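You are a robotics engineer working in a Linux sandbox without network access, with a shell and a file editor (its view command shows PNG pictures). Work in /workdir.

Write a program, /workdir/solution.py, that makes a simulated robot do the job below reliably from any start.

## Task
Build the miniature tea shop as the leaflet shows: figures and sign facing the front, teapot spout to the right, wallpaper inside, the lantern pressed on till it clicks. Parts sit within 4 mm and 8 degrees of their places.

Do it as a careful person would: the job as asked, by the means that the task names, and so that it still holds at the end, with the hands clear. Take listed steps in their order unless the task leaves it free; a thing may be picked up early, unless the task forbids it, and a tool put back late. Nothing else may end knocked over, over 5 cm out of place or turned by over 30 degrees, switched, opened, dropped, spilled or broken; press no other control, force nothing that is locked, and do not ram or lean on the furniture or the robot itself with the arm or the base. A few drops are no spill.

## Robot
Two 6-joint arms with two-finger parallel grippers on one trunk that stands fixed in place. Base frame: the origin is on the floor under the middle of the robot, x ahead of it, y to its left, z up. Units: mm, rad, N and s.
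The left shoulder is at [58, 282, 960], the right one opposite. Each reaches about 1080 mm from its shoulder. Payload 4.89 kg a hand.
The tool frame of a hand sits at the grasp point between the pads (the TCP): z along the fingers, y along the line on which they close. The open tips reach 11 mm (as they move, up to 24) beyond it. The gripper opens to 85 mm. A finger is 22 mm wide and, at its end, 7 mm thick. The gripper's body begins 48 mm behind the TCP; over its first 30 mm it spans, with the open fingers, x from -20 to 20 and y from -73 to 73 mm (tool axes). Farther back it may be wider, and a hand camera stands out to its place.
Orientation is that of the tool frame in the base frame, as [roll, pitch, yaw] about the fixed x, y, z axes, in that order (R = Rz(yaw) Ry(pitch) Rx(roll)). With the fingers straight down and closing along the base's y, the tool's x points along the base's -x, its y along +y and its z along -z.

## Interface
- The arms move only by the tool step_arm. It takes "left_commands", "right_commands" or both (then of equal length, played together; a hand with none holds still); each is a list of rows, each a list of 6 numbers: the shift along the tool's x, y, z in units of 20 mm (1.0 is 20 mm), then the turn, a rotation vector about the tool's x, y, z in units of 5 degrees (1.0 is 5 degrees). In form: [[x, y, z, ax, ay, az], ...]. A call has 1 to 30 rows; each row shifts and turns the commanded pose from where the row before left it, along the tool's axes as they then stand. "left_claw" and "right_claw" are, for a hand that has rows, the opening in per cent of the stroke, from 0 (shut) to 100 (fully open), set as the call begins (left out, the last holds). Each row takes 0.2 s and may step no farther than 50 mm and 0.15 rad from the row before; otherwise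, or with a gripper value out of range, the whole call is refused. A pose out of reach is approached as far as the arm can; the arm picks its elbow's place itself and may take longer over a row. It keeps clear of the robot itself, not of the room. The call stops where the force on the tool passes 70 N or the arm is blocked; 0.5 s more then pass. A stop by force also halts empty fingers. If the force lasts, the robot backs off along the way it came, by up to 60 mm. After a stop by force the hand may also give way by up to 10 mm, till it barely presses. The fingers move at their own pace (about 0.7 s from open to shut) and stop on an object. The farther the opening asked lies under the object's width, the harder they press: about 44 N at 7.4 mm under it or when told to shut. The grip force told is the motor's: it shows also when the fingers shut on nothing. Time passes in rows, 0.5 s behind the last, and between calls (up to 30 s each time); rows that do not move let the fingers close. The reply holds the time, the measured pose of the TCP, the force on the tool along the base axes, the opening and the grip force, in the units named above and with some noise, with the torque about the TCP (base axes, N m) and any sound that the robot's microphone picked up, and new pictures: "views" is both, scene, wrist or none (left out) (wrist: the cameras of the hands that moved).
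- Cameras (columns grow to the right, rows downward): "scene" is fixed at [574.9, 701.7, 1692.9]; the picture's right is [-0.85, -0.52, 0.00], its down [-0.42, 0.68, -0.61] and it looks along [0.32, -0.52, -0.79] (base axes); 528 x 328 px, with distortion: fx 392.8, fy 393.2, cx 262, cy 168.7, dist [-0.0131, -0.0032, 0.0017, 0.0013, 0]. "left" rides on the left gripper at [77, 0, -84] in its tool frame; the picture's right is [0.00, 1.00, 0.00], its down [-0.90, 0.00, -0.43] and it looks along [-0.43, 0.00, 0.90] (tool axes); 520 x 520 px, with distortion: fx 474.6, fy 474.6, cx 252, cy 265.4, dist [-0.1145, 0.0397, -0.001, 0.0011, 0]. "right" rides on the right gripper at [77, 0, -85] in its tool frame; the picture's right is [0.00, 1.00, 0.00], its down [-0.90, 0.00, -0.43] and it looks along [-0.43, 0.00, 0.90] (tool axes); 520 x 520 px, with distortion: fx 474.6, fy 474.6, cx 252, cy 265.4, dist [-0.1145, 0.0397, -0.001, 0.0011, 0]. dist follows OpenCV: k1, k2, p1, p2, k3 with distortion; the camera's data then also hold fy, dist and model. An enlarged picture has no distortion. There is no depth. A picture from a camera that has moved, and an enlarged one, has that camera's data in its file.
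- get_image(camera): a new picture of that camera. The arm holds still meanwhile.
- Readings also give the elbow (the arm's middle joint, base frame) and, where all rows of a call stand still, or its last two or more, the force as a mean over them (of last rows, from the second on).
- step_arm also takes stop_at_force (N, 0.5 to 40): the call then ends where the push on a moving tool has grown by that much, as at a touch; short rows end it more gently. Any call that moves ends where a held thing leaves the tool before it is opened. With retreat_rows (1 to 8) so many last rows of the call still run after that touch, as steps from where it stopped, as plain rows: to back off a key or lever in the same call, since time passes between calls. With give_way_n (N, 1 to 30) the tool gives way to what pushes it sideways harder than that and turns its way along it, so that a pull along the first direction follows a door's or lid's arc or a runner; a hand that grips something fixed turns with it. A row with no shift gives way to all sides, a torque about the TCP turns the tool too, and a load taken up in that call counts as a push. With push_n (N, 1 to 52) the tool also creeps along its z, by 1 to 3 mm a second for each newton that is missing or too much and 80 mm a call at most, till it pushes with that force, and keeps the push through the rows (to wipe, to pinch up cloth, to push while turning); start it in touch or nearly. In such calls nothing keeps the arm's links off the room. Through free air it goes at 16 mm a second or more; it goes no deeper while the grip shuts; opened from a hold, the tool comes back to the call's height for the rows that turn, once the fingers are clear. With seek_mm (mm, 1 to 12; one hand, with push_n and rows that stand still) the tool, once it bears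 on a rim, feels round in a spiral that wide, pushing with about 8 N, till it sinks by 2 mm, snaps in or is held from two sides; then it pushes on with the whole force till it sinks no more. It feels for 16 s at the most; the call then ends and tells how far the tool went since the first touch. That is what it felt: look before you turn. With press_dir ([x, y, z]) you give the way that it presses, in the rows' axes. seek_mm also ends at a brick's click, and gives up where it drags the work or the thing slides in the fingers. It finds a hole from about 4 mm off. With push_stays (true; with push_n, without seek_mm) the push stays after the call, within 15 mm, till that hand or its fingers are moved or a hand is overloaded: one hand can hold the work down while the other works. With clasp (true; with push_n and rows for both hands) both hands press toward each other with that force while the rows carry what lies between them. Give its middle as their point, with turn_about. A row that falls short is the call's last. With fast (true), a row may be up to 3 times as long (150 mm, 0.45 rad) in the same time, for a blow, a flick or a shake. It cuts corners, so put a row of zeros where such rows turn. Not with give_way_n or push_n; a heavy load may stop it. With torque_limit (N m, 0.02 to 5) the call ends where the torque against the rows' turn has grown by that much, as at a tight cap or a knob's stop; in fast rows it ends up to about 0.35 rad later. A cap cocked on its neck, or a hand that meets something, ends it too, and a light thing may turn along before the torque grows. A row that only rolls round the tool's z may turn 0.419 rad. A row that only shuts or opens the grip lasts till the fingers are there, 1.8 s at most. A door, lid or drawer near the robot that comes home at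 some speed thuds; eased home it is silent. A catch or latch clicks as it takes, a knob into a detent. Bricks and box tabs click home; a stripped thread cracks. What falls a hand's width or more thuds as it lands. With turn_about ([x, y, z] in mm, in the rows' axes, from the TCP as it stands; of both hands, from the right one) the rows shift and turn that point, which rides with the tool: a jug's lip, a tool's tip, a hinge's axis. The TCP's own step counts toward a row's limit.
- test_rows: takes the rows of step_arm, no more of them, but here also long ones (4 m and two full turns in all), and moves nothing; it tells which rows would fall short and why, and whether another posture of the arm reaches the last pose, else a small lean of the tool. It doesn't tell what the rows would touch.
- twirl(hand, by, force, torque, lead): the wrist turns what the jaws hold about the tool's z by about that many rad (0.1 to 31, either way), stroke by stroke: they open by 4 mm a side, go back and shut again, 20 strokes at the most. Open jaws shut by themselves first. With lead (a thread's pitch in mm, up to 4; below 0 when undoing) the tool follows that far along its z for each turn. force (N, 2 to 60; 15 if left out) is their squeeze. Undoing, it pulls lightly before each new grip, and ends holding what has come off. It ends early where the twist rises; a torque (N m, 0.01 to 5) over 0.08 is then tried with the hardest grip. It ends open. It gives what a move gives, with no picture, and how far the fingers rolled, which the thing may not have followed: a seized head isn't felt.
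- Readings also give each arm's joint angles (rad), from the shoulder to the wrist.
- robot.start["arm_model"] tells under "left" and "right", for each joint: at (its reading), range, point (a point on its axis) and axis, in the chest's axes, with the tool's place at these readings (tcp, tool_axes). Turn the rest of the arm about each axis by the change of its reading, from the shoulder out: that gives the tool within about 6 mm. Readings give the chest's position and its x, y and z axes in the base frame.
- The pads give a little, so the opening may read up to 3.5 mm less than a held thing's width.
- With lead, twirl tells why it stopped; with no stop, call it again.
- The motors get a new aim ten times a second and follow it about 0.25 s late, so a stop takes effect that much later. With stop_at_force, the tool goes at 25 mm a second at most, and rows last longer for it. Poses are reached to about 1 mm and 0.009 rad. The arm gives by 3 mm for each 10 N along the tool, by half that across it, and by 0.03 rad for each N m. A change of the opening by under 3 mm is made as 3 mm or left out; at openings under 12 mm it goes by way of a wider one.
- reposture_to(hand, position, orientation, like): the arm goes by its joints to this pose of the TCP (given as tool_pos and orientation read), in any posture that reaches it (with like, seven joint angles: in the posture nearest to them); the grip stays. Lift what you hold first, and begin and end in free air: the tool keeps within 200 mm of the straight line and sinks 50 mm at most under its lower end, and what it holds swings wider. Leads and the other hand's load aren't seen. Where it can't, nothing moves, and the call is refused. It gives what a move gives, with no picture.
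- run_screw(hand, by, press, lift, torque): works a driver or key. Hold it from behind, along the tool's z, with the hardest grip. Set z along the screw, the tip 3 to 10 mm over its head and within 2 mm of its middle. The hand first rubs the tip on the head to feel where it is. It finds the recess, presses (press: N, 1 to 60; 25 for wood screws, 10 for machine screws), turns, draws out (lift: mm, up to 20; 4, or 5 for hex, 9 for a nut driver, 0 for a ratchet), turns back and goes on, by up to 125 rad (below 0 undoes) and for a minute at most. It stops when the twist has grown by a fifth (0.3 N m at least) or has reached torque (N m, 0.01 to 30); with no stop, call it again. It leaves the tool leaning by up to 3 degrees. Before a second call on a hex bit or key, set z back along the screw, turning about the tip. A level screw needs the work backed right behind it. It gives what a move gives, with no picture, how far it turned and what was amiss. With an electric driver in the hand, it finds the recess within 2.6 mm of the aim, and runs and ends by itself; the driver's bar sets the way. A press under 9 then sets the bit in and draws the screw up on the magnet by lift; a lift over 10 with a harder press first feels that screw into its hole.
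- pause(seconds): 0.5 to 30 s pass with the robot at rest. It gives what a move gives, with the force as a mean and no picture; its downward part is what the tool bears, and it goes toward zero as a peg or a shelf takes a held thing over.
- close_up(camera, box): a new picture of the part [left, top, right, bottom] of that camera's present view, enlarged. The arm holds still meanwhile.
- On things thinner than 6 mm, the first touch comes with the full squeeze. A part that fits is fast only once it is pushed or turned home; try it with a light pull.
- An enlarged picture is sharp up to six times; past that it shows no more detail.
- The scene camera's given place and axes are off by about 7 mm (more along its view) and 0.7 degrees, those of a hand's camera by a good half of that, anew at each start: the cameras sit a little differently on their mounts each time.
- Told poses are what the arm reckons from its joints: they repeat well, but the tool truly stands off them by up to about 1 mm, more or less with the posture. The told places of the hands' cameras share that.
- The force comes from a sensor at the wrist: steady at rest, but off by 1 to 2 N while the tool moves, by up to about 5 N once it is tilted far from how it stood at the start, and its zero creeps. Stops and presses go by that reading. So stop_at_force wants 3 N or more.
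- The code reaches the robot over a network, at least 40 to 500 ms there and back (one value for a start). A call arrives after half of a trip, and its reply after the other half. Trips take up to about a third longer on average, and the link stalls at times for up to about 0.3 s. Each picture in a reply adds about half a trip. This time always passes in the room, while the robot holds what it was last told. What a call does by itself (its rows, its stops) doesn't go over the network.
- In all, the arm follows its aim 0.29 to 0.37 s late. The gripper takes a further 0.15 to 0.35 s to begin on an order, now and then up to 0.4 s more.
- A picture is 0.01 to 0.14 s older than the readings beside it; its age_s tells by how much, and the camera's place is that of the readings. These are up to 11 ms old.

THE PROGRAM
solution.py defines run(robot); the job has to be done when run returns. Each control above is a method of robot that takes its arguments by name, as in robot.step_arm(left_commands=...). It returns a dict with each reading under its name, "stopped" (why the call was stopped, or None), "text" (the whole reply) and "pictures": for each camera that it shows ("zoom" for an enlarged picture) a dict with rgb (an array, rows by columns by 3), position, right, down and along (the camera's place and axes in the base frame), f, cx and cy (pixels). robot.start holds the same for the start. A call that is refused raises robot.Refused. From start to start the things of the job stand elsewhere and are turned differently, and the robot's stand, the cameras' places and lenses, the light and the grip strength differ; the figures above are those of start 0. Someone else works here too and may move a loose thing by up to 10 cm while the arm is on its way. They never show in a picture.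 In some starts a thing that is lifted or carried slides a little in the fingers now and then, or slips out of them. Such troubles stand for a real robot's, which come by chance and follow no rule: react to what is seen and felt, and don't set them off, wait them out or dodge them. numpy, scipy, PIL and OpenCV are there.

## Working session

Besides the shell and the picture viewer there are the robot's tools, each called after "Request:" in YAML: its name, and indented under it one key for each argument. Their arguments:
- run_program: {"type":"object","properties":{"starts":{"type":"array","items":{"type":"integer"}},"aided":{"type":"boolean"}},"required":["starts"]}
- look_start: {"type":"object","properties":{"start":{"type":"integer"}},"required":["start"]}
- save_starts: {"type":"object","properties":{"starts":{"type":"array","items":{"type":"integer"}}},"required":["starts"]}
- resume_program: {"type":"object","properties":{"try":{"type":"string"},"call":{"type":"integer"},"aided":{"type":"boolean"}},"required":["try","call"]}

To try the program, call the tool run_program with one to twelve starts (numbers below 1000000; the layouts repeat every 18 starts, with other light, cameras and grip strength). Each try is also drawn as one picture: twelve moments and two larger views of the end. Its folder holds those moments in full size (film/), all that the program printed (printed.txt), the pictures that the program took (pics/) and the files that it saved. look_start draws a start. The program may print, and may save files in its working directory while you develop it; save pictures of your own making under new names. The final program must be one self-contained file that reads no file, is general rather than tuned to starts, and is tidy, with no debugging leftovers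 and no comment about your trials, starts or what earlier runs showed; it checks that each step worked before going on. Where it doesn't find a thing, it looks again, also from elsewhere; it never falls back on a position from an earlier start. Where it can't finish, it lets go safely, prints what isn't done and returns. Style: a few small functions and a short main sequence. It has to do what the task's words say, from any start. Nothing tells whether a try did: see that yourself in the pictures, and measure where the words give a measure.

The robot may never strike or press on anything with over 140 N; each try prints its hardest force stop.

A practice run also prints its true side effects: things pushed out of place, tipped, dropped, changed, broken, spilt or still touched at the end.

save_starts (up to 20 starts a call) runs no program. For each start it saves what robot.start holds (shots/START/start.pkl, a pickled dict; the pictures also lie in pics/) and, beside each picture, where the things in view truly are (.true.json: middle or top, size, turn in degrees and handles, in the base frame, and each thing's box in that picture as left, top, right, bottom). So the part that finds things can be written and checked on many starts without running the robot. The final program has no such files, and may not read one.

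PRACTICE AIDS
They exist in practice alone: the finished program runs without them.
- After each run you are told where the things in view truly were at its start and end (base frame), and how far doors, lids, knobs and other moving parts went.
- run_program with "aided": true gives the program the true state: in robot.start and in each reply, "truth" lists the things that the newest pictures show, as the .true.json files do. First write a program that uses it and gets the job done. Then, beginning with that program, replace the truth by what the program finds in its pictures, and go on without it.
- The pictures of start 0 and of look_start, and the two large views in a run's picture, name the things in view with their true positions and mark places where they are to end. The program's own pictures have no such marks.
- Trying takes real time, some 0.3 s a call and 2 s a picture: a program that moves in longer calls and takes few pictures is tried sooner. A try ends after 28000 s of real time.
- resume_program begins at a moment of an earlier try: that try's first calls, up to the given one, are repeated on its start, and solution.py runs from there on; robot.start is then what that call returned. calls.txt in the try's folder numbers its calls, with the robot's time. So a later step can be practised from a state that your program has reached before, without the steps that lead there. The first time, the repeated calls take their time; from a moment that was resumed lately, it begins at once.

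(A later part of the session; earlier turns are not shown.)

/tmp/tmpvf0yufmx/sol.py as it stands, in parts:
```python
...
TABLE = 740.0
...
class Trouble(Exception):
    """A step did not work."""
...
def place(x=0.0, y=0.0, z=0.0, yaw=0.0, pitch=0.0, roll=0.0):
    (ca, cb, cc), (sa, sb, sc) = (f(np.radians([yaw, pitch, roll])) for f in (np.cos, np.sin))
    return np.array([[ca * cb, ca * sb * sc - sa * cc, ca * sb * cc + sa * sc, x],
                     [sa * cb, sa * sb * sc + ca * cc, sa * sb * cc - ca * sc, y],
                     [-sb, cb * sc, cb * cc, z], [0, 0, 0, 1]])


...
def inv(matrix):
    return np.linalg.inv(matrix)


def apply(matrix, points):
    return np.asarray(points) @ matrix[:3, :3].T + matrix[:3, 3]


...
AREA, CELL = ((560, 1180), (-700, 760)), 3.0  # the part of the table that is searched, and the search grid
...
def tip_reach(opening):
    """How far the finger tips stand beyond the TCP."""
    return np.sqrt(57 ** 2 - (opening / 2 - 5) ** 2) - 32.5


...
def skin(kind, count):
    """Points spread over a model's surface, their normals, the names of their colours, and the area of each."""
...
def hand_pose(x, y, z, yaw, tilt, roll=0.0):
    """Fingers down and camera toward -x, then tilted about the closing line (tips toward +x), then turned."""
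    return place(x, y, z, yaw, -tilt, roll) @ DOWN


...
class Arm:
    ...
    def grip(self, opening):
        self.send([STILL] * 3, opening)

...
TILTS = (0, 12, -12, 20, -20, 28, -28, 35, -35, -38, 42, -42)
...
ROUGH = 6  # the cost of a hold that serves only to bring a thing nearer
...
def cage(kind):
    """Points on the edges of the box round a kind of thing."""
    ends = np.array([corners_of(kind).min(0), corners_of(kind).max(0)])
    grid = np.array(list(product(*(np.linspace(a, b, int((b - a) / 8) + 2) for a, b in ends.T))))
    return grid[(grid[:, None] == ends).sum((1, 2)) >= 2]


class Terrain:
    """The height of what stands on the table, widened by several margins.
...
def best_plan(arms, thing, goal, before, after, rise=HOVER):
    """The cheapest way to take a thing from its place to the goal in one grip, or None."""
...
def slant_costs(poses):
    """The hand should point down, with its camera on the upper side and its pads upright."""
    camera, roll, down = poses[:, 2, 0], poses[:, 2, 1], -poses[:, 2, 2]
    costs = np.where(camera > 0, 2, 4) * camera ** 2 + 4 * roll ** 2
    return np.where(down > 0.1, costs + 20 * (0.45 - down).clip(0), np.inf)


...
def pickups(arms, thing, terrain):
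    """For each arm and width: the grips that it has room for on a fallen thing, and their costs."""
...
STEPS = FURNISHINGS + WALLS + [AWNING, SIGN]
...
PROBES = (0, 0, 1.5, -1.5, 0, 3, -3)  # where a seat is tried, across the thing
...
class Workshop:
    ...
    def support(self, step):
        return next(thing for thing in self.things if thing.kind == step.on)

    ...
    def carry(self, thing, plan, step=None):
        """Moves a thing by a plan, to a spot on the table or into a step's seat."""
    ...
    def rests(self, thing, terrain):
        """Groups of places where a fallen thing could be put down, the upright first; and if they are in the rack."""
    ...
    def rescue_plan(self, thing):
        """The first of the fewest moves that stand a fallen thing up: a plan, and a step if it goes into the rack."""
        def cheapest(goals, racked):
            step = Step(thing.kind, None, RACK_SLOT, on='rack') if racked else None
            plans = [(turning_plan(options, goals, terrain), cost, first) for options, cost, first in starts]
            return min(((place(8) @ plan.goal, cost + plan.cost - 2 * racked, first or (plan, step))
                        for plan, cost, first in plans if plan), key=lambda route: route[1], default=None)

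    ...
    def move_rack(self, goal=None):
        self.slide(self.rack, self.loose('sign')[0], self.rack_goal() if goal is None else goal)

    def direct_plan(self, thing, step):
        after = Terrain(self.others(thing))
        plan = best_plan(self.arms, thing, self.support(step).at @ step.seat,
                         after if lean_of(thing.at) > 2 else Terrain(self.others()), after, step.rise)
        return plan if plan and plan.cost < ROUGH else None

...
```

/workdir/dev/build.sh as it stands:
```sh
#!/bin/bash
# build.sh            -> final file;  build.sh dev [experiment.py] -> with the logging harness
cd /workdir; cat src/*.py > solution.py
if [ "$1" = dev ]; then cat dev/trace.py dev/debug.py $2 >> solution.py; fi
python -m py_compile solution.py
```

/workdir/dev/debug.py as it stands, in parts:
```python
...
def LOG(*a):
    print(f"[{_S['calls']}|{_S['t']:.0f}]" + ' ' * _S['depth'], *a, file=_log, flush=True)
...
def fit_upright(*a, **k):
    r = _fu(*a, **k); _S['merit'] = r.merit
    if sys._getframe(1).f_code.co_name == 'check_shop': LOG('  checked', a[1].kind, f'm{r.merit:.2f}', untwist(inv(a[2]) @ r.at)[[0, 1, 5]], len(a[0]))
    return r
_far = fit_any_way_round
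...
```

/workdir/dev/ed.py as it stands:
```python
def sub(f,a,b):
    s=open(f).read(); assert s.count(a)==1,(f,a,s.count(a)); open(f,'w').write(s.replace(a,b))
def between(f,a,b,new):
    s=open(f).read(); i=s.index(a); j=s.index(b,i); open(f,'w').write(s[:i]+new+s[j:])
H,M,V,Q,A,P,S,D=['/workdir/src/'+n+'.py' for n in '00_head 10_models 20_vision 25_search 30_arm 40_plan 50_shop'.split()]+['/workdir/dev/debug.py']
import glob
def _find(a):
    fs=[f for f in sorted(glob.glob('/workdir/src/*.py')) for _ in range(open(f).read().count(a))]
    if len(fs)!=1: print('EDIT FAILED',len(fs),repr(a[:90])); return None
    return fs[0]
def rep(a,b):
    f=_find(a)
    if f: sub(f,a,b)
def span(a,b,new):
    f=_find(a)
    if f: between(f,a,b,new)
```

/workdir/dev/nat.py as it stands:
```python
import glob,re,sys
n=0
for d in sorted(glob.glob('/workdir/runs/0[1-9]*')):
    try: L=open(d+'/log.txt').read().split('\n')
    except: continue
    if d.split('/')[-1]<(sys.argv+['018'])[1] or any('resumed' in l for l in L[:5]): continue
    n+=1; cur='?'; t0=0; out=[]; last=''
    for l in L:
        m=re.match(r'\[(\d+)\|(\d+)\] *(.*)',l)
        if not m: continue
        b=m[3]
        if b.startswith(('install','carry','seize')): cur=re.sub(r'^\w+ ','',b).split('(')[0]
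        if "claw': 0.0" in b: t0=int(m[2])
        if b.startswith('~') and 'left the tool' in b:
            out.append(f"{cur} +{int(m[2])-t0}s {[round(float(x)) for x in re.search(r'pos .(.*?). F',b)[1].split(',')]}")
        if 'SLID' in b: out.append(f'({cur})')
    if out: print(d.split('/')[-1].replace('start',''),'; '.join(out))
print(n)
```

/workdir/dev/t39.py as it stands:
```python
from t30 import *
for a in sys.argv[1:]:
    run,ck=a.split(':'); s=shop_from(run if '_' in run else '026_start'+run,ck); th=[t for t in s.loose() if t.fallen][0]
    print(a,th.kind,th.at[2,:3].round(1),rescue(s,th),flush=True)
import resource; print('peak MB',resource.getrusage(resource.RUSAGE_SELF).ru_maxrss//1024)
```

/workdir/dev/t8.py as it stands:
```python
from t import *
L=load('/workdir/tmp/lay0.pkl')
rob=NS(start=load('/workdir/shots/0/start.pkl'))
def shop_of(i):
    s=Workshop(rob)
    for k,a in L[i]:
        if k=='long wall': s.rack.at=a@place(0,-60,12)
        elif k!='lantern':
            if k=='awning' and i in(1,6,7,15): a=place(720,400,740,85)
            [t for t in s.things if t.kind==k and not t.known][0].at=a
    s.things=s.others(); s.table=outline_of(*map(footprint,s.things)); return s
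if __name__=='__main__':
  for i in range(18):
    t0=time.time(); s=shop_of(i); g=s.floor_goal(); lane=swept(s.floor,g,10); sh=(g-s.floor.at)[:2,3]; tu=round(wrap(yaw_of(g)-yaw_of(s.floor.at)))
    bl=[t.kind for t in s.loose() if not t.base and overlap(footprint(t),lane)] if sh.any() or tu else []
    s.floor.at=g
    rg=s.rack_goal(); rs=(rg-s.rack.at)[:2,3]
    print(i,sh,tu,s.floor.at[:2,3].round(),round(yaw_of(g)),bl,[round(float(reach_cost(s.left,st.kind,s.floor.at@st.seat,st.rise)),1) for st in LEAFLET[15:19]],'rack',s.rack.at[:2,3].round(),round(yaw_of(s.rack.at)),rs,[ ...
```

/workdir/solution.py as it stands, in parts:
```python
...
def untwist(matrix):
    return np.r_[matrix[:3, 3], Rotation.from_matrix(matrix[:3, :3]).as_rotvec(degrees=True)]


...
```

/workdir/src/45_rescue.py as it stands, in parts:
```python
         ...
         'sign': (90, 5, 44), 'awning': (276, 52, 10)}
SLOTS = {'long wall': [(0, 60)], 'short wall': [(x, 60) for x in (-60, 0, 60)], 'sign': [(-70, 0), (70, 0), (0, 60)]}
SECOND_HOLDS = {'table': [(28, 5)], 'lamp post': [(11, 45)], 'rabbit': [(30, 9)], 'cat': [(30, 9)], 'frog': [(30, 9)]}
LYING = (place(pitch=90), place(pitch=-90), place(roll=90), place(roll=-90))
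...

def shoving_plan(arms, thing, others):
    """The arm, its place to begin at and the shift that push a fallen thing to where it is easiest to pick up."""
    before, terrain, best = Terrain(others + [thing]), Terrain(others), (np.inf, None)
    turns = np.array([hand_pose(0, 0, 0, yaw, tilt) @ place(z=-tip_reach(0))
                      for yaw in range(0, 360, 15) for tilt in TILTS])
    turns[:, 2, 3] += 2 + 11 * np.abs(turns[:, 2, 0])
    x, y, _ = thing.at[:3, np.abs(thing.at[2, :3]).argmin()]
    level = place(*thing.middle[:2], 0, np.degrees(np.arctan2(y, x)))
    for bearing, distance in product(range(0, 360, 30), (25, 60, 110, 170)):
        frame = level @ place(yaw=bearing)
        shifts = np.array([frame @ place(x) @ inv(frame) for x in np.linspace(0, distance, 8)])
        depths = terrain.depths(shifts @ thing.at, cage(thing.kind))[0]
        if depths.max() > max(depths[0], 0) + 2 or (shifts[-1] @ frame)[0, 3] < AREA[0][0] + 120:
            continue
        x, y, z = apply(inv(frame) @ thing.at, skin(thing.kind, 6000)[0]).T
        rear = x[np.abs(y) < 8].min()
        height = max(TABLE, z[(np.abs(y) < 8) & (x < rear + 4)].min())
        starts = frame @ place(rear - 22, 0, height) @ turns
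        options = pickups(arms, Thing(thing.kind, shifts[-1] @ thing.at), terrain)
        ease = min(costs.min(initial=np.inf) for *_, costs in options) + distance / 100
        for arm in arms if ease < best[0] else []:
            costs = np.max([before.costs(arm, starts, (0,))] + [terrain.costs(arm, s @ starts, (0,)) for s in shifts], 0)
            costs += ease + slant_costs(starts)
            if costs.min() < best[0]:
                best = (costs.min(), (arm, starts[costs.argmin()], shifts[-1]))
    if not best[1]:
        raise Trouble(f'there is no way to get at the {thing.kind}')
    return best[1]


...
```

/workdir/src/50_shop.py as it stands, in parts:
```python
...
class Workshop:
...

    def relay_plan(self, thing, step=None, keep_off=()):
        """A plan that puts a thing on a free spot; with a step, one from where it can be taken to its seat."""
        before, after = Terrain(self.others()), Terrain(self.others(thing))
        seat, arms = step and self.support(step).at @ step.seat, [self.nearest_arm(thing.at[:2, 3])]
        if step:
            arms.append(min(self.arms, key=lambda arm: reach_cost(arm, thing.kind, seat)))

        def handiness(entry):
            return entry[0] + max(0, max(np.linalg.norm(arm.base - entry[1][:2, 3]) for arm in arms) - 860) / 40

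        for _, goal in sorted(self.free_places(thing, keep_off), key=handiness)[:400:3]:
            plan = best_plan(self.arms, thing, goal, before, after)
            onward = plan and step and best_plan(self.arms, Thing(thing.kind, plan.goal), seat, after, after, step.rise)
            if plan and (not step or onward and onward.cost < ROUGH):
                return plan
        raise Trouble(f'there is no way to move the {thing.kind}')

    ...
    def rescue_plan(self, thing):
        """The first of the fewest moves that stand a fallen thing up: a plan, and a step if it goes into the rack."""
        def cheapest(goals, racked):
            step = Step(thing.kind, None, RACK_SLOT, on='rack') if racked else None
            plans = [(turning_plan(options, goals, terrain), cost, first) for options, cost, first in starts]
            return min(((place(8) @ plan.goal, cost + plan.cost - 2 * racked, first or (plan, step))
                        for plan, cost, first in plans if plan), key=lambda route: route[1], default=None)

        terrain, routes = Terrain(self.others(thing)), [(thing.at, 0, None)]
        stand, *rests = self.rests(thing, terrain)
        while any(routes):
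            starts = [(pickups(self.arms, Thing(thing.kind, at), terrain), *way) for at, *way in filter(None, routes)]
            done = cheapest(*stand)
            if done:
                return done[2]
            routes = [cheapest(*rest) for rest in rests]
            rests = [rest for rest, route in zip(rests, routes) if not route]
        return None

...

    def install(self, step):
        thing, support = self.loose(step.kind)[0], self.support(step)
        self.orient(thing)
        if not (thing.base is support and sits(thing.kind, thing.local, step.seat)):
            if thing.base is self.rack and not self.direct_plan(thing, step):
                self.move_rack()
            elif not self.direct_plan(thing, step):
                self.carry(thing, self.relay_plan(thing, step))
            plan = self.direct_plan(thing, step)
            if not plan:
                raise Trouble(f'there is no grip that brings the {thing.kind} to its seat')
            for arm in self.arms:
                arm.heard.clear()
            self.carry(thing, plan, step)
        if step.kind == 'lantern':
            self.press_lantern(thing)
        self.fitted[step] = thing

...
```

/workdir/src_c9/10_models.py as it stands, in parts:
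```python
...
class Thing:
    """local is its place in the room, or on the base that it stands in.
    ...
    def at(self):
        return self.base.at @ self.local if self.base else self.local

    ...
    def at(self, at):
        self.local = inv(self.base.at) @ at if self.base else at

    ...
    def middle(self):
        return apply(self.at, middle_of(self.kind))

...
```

```bash
cd /workdir/dev; grep -n "rack" ../src/10_models.py | cut -c1-200; cat > /tmp/e.py <<'E'
from ed import *
span('''    """The arm, its place to begin at and the shift that push''','''    if not best[1]:
        raise Trouble(f'there is no way to get at''','''    """The arm, its place to begin at and the shift that push a fallen thing toward where it can be picked up."""
    before, terrain, best = Terrain(others + [thing]), Terrain(others), (np.inf, None)
    x, y, _ = thing.at[:3, np.abs(thing.at[2, :3]).argmin()]
    for bearing in range(0, 360, 30):
        starts, shifts = shoves(thing, place(*thing.middle[:2], 0, bearing + np.degrees(np.arctan2(y, x))), terrain)
        costs = [[before.costs(arm, starts, (0,)) for arm in arms]]
        costs += [[terrain.costs(arm, shift @ starts, (0,)) for arm in arms] for shift in shifts[1:]]
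        costs = np.maximum.accumulate(costs) + slant_costs(starts)
        farthest = np.isfinite(costs).any((1, 2)).sum() - 1
        for aim in range(3, len(shifts), 2) if farthest > 1 else []:
            end = min(aim, farthest)
            cost = costs[end].min() + aim / 10 + aim - end
            if cost < best[0]:
                options = pickups(arms, Thing(thing.kind, shifts[aim] @ thing.at), terrain)
                cost += min(costs.min(initial=np.inf) for *_, costs in options)
            if cost < best[0]:
                side, start = np.unravel_index(costs[end].argmin(), costs[end].shape)
                best = (cost, (arms[side], starts[start], shifts[end]))
''')
rep('''def shoving_plan(''','''def shoves(thing, frame, terrain):
    """The hand's places behind a thing to push it along the frame's x, and the shifts that it has room for."""
    turns = np.array([hand_pose(0, 0, 0, yaw, tilt) @ place(z=-tip_reach(0))
                      for yaw in range(0, 360, 15) for tilt in TILTS])
    turns[:, 2, 3] += 2 + 11 * np.abs(turns[:, 2, 0])
    x, y, z = apply(inv(frame) @ thing.at, skin(thing.kind, 6000)[0]).T
    rear = x[np.abs(y) < 8].min()
    height = max(TABLE, z[(np.abs(y) < 8) & (x < rear + 4)].min())
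    shifts = np.array([frame @ place(distance) @ inv(frame) for distance in range(0, 211, 10)])
    depths, ahead = terrain.depths(shifts @ thing.at, cage(thing.kind))[0], (shifts @ frame)[:, 0, 3]
    free = (depths < max(depths[0], 0) + 2) & (ahead >= min(ahead[0], AREA[0][0] + 120))
    return frame @ place(rear - 22, 0, height) @ turns, shifts[np.cumprod(free) > 0]


def shoving_plan(''')
rep('''SLOTS = {'long wall': [(0, 60)], 'short wall': [(x, 60) for x in (-60, 0, 60)], 'sign': [(-70, 0), (70, 0), (0, 60)]}
''','''SLOTS = {'long wall': [(0, 60)], 'short wall': [(-60, 60), (0, 60), (60, 60), (-70, 0), (70, 0)],
         'sign': [(-70, 0), (70, 0), (0, 60), (0, -60)]}
''')
rep('''        stand, *rests = self.rests(thing, terrain)
''','''        (stands, racked), *rests = self.rests(thing, terrain)
        handy = [at for at in stands if racked and self.leads_on(Thing(thing.kind, at), terrain)]
''')
rep('''            done = cheapest(*stand)
''','''            done = cheapest(handy, racked) or cheapest(stands, racked)
''')
rep('''    def relay_plan(self, thing, step=None''','''    def leads_on(self, thing, terrain):
        """Whether a thing can be taken from its place to its seat in one grip."""
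        step = next(step for step in STEPS if step.kind == thing.kind and step not in self.fitted)
        plan = best_plan(self.arms, thing, self.support(step).at @ step.seat, terrain, terrain, step.rise)
        return plan and plan.cost < ROUGH

    def relay_plan(self, thing, step=None''')
rep('''            onward = plan and step and best_plan(self.arms, Thing(thing.kind, plan.goal), seat, after, after, step.rise)
            if plan and (not step or onward and onward.cost < ROUGH):
''','''            if plan and (not step or self.leads_on(Thing(thing.kind, plan.goal), after)):
''')
span('''            if thing.base is self.rack and not self.direct_plan(thing, step):''','''            plan = self.direct_plan(thing, step)
''','''            if not self.direct_plan(thing, step):
                self.bring_within_reach(thing, step)
''')
rep('''    def install(self, step):''','''    def bring_within_reach(self, thing, step):
        if thing.base is not self.rack:
            return self.carry(thing, self.relay_plan(thing, step))
        self.move_rack()
        change_of_slot = not self.direct_plan(thing, step) and self.rescue_plan(thing)
        if change_of_slot:
            self.carry(thing, *change_of_slot)

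    def install(self, step):''')
E
PYTHONPATH=. python /tmp/e.py; python t39.py 028_start136:r645 029_start156:r636 029_start158:r657 029_start144:r272 029_start146:r595 029_start157:r539
```

```text
97:def rack_pieces():
142:    'rack': rack_pieces(),
179:RACK_SLOT = 12.0  # how deep the walls and the sign stand in the rack
183:MODELS['full rack'] = MODELS['rack'] + [Piece(p.colour, p.points + (x, y, -RACK_SLOT), p.normal)
185:FOOT = {'floor': -22, 'rack': -22, 'full rack': -22}  # where the origin is not at the foot
187:SYMMETRY.update({kind: 360 for kind in ('floor', 'rack', 'full rack', 'cat', 'dresser', 'teapot', 'rabbit', 'frog',
190:    'floor': (('white', 'grey', 'wood'), 22, 140, 95), 'rack': (('oak',), 22, 140, 80),
191:    'full rack': (('cream',), 136, 130, 4), 'long wall': (('cream',), 136, 130, 4),
028_start136:r645 short wall [ 0. -1.  0.] shove r y-109t-42r0 [17. 25.] | shove l y-169t-35r0 [ -2. -30.] | lw68 c8.7 y177t-30>y180t-30 up[ 0 -1  0] | rw68 c0.5 y0t0>y180t0 up[ 0 -1  0] | lw68 c5.0 y180t-45>y5t45 up[0 0 1]R 19s
029_start156:r636 short wall [-0. -0.  1.] lw8 c1.2 y-87t0>y81t0 up[0 0 1]R 1s
029_start158:r657 short wall [0. 1. 0.] lw68 c1.5 y-2t16>y0t15 up[0 1 0] | lw68 c4.8 y0t-30>y9t60 up[0 0 1]R 1s
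029_start144:r272 counter [-0.  -0.6 -0.8] shove r y-158t-12r0 [-19.  46.] | rw31 c5.4 y-123t17r57>y-90t-60 up[1 0 0] | lw30 c2.7 y180t-60>y-90t30 up[0 0 1] 61s
029_start146:r595 long wall [-0.   0.8 -0.6] NONE 5s
029_start157:r539 long wall [ 0.  -1.  -0.2] NONE 3s
peak MB 188
```

```bash
cd /workdir/dev; python - <<'E'
from ed import *
sub(D,"""    if sys._getframe(1).f_code.co_name == 'check_shop': LOG('  checked', a[1].kind, f'm{r.merit:.2f}', untwist(inv(a[2]) @ r.at)[[0, 1, 5]], len(a[0]))
""","")
E
cat trace.py; bash build.sh; awk 'length>120{print FILENAME": "FNR}' ../src/*.py; python -m pyflakes ../solution.py 2>&1 | head; time python dry.py 0 4 | tail -8 | cut -c1-250
```

```text
TRACE = 'install slide study seize take_stock press_lantern relay_plan= floor_goal= rack_goal= learn_mount='
python3.13: No module named pyflakesTraceback (most recent call last):
  File "/tmp/tmppuffynlu/sol.py", line 886, in send
    self.reply = self.robot.step_arm(**{f'{self.name}_commands': rows[first:first + 30]}, **options)
                 ^^^^^^^^^^^^^^^^^^^
AttributeError: 'types.SimpleNamespace' object has no attribute 'step_arm'

During handling of the above exception, another exception occurred:

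Traceback (most recent call last):
  File "/workdir/dev/dry.py", line 50, in <module>
    print(i,dry(s),f'{time.time()-t0:.0f}s',flush=True)
            ~~~^^^
  File "/workdir/dev/dry.py", line 42, in dry
    try: build(s)
         ~~~~~^^^
  File "/tmp/tmppuffynlu/sol.py", line 2054, in build
    shop.attempt(shop.complete, FURNISHINGS[-1])
    ~~~~~~~~~~~~^^^^^^^^^^^^^^^^^^^^^^^^^^^^^^^^
  File "/workdir/dev/dry.py", line 40, in <lambda>
    s.attempt=lambda f,*a: f(*a); inst=s.install; s.install=lambda st: s.loose(st.kind) and inst(st)
                           ~^^^^
  File "/tmp/tmppuffynlu/sol.py", line 1984, in complete
    self.check_shop()
    ~~~~~~~~~~~~~~~^^
  File "/tmp/tmppuffynlu/sol.py", line 1499, in check_shop
    views = self.views_of(self.nearest_arm(middle), middle, 380, (0, -120, 120, -180, -60, 60), 4)
  File "/tmp/tmppuffynlu/sol.py", line 1409, in views_of
    self.park(self.partner(arm))
    ~~~~~~~~~^^^^^^^^^^^^^^^^^^^
  File "/tmp/tmppuffynlu/sol.py", line 1390, in park
    self.travel(arm, pose)
    ~~~~~~~~~~~^^^^^^^^^^^
  File "/tmp/tmppuffynlu/sol.py", line 1379, in travel
    stopped = arm.follow(arm.path([arm.aim, up, up, over, over, end], 35), opening=opening)
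  File "/tmp/tmppuffynlu/sol.py", line 898, in follow
    stopped = self.send(rows + [STILL], **options)
  File "/tmp/tmppuffynlu/sol.py", line 887, in send
    except self.robot.Refused as refusal:
           ^^^^^^^^^^^^^^^^^^
AttributeError: 'types.SimpleNamespace' object has no attribute 'Refused'

real	0m28.119s
user	0m27.418s
sys	0m0.702s
```

```bash
cd /workdir/dev; sed -i 's/    s.attempt=lambda f,\*a: f(\*a); /    s.check_shop=lambda: 0; s.attempt=lambda f,*a: f(*a); /' dry.py; (python dry.py 0 9 > /tmp/d1 2>&1 &  python dry.py 9 18 > /tmp/d2 2>&1; wait); cat /tmp/d1 /tmp/d2 | awk '{print substr($0,1,60), "...", substr($0,length($0)-90)}'
```

```text
Traceback (most recent call last): ... Traceback (most recent call last):
  File "/tmp/tmpl52ttr9q/sol.py", line 886, in send ...   File "/tmp/tmpl52ttr9q/sol.py", line 886, in send
    self.reply = self.robot.step_arm(**{f'{self.name}_comman ... reply = self.robot.step_arm(**{f'{self.name}_commands': rows[first:first + 30]}, **options)
AttributeError: 'types.SimpleNamespace' object has no attrib ... AttributeError: 'types.SimpleNamespace' object has no attribute 'step_arm'
 ... 
During handling of the above exception, another exception oc ... During handling of the above exception, another exception occurred:
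 ... 
Traceback (most recent call last): ... Traceback (most recent call last):
  File "/workdir/dev/dry.py", line 50, in <module> ...   File "/workdir/dev/dry.py", line 50, in <module>
    print(i,dry(s),f'{time.time()-t0:.0f}s',flush=True) ...     print(i,dry(s),f'{time.time()-t0:.0f}s',flush=True)
  File "/workdir/dev/dry.py", line 42, in dry ...   File "/workdir/dev/dry.py", line 42, in dry
    try: build(s) ...     try: build(s)
  File "/tmp/tmpl52ttr9q/sol.py", line 2055, in build ...   File "/tmp/tmpl52ttr9q/sol.py", line 2055, in build
    shop.attempt(shop.take_stock) ...     shop.attempt(shop.take_stock)
  File "/workdir/dev/dry.py", line 40, in <lambda> ...   File "/workdir/dev/dry.py", line 40, in <lambda>
    s.check_shop=lambda: 0; s.attempt=lambda f,*a: f(*a); in ... empt=lambda f,*a: f(*a); inst=s.install; s.install=lambda st: s.loose(st.kind) and inst(st)
  File "/tmp/tmpl52ttr9q/sol.py", line 1466, in take_stock ...   File "/tmp/tmpl52ttr9q/sol.py", line 1466, in take_stock
    views = self.overview(self.right) + self.overview(self.l ...     views = self.overview(self.right) + self.overview(self.left)
  File "/tmp/tmpl52ttr9q/sol.py", line 1423, in overview ...   File "/tmp/tmpl52ttr9q/sol.py", line 1423, in overview
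    self.park(self.partner(arm)) ...     self.park(self.partner(arm))
  File "/tmp/tmpl52ttr9q/sol.py", line 1390, in park ...   File "/tmp/tmpl52ttr9q/sol.py", line 1390, in park
    self.travel(arm, pose) ...     self.travel(arm, pose)
  File "/tmp/tmpl52ttr9q/sol.py", line 1379, in travel ...   File "/tmp/tmpl52ttr9q/sol.py", line 1379, in travel
    stopped = arm.follow(arm.path([arm.aim, up, up, over, ov ...     stopped = arm.follow(arm.path([arm.aim, up, up, over, over, end], 35), opening=opening)
  File "/tmp/tmpl52ttr9q/sol.py", line 898, in follow ...   File "/tmp/tmpl52ttr9q/sol.py", line 898, in follow
    stopped = self.send(rows + [STILL], **options) ...     stopped = self.send(rows + [STILL], **options)
  File "/tmp/tmpl52ttr9q/sol.py", line 887, in send ...   File "/tmp/tmpl52ttr9q/sol.py", line 887, in send
    except self.robot.Refused as refusal: ...     except self.robot.Refused as refusal:
AttributeError: 'types.SimpleNamespace' object has no attrib ... AttributeError: 'types.SimpleNamespace' object has no attribute 'Refused'
Traceback (most recent call last): ... Traceback (most recent call last):
  File "/tmp/tmpfjsso2mt/sol.py", line 886, in send ...   File "/tmp/tmpfjsso2mt/sol.py", line 886, in send
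    self.reply = self.robot.step_arm(**{f'{self.name}_comman ... reply = self.robot.step_arm(**{f'{self.name}_commands': rows[first:first + 30]}, **options)
AttributeError: 'types.SimpleNamespace' object has no attrib ... AttributeError: 'types.SimpleNamespace' object has no attribute 'step_arm'
 ... 
During handling of the above exception, another exception oc ... During handling of the above exception, another exception occurred:
 ... 
Traceback (most recent call last): ... Traceback (most recent call last):
  File "/workdir/dev/dry.py", line 50, in <module> ...   File "/workdir/dev/dry.py", line 50, in <module>
    print(i,dry(s),f'{time.time()-t0:.0f}s',flush=True) ...     print(i,dry(s),f'{time.time()-t0:.0f}s',flush=True)
  File "/workdir/dev/dry.py", line 42, in dry ...   File "/workdir/dev/dry.py", line 42, in dry
    try: build(s) ...     try: build(s)
  File "/tmp/tmpfjsso2mt/sol.py", line 2055, in build ...   File "/tmp/tmpfjsso2mt/sol.py", line 2055, in build
    shop.attempt(shop.take_stock) ...     shop.attempt(shop.take_stock)
  File "/workdir/dev/dry.py", line 40, in <lambda> ...   File "/workdir/dev/dry.py", line 40, in <lambda>
    s.check_shop=lambda: 0; s.attempt=lambda f,*a: f(*a); in ... empt=lambda f,*a: f(*a); inst=s.install; s.install=lambda st: s.loose(st.kind) and inst(st)
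  File "/tmp/tmpfjsso2mt/sol.py", line 1466, in take_stock ...   File "/tmp/tmpfjsso2mt/sol.py", line 1466, in take_stock
    views = self.overview(self.right) + self.overview(self.l ...     views = self.overview(self.right) + self.overview(self.left)
  File "/tmp/tmpfjsso2mt/sol.py", line 1423, in overview ...   File "/tmp/tmpfjsso2mt/sol.py", line 1423, in overview
    self.park(self.partner(arm)) ...     self.park(self.partner(arm))
  File "/tmp/tmpfjsso2mt/sol.py", line 1390, in park ...   File "/tmp/tmpfjsso2mt/sol.py", line 1390, in park
    self.travel(arm, pose) ...     self.travel(arm, pose)
  File "/tmp/tmpfjsso2mt/sol.py", line 1379, in travel ...   File "/tmp/tmpfjsso2mt/sol.py", line 1379, in travel
    stopped = arm.follow(arm.path([arm.aim, up, up, over, ov ...     stopped = arm.follow(arm.path([arm.aim, up, up, over, over, end], 35), opening=opening)
  File "/tmp/tmpfjsso2mt/sol.py", line 898, in follow ...   File "/tmp/tmpfjsso2mt/sol.py", line 898, in follow
    stopped = self.send(rows + [STILL], **options) ...     stopped = self.send(rows + [STILL], **options)
  File "/tmp/tmpfjsso2mt/sol.py", line 887, in send ...   File "/tmp/tmpfjsso2mt/sol.py", line 887, in send
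    except self.robot.Refused as refusal: ...     except self.robot.Refused as refusal:
AttributeError: 'types.SimpleNamespace' object has no attrib ... AttributeError: 'types.SimpleNamespace' object has no attribute 'Refused'
```

```bash
cd /workdir/dev; sed -i 's/s.check_shop=lambda: 0;/s.check_shop=s.take_stock=lambda: 0;/' dry.py; (python dry.py 0 9 > /tmp/d1 2>&1 &  python dry.py 9 18 > /tmp/d2 2>&1; wait); for f in /tmp/d1 /tmp/d2; do tail -n 9 $f | cut -c1-200; done
```

```text
0 F908,104,-88 r:cat r:stoo r:awni floor[-150   45]0 r:coun rack[-50   0]0 loL-12 shL0 shL0 rack[50  0]0 awL0 siL0 38s
1 F864,-40,-87 r:urn r:bush floor[-110    0]0 rack[-90  15]0 loL-20 shL0 shL-20 rack[ 90 -15]0 awL0 siL0 35s
2 F820,47,-30 floor[-30  45]28 r:coun rack[-50   0]0 loL0 shL0 shL-20 rack[50  0]0 awL0 siL0 31s
3 F897,149,-91 r:stoo floor[-60 -15]0 r:dres rack[-60   0]0 loL-20 shL0 shL-12 rack[60  0]0 awL0 siL-12 37s
4 F890,60,-87 r:urn r:tabl floor[-130   45]0 r:coun rack[-40   0]0 loL0 shL0 shL-12 rack[40  0]0 awL0 siL0 40s
5 F919,31,-90 r:coun r:cake r:tabl floor[-180   15]0 r:dres rack[-30   0]0 loL-12 shL0 shL-12 rack[30  0]0 awL0 siL0 42s
6 F856,49,-156 r:plan floor[-60  15]-14 r:coun rack[-110   90]0 loL0 shL-28 shL0 rack[110 -90]0 awL0 siL0 36s
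7 F907,91,-88 r:urn r:plan r:bush floor[-160  -15]0 loL0 shL0 shL-12 awL0 siL0 38s
8 F883,47,-88 r:lamp floor[-140   30]0 rack[-60   0]0 loL0 shL0 shL-12 rack[60  0]0 awL0 siL0 33s
9 F889,-6,-91 r:urn r:tabl r:bush floor[-130   15]0 r:awni rack[-70   0]0 loL-12 shL0 shL-12 rack[70  0]0 awL0 siL0 36s
10 F794,64,-177 r:awni rack[-90   0]0 loL0 shL-35 shL0 rack[90  0]0 awL0 siL0 29s
11 F915,126,-91 r:stoo floor[-120  -30]0 loL-12 shL0 shL-12 awL0 siL0 39s
12 F903,55,-175 r:urn r:stoo floor[-110    0]14 loL-12 shL-20 shL0 awL0 siL0 37s
13 F857,111,-85 floor[-70 -30]0 loL-12 shL0 shL-12 awL0 siL0 32s
14 F818,94,96 floor[-40 -30]0 rack[-50 -15]0 loL0 shL0 shL0 rack[50 15]0 awL0 siL0 28s
15 F876,155,-89 r:cat r:plan floor[-70 -75]0 loL-20 shL0 shL-20 awL0 siL0 32s
16 F858,55,-29 floor[-90  45]28 r:coun rack[-20   0]0 loL0 shL0 shL-12 rack[20  0]0 awL0 siL0 35s
17 F827,21,-12 r:bush floor[-70  45]14 rack[-40   0]0 loL-12 shL0 shL-12 rack[40  0]0 awL0 siL0 34s
```

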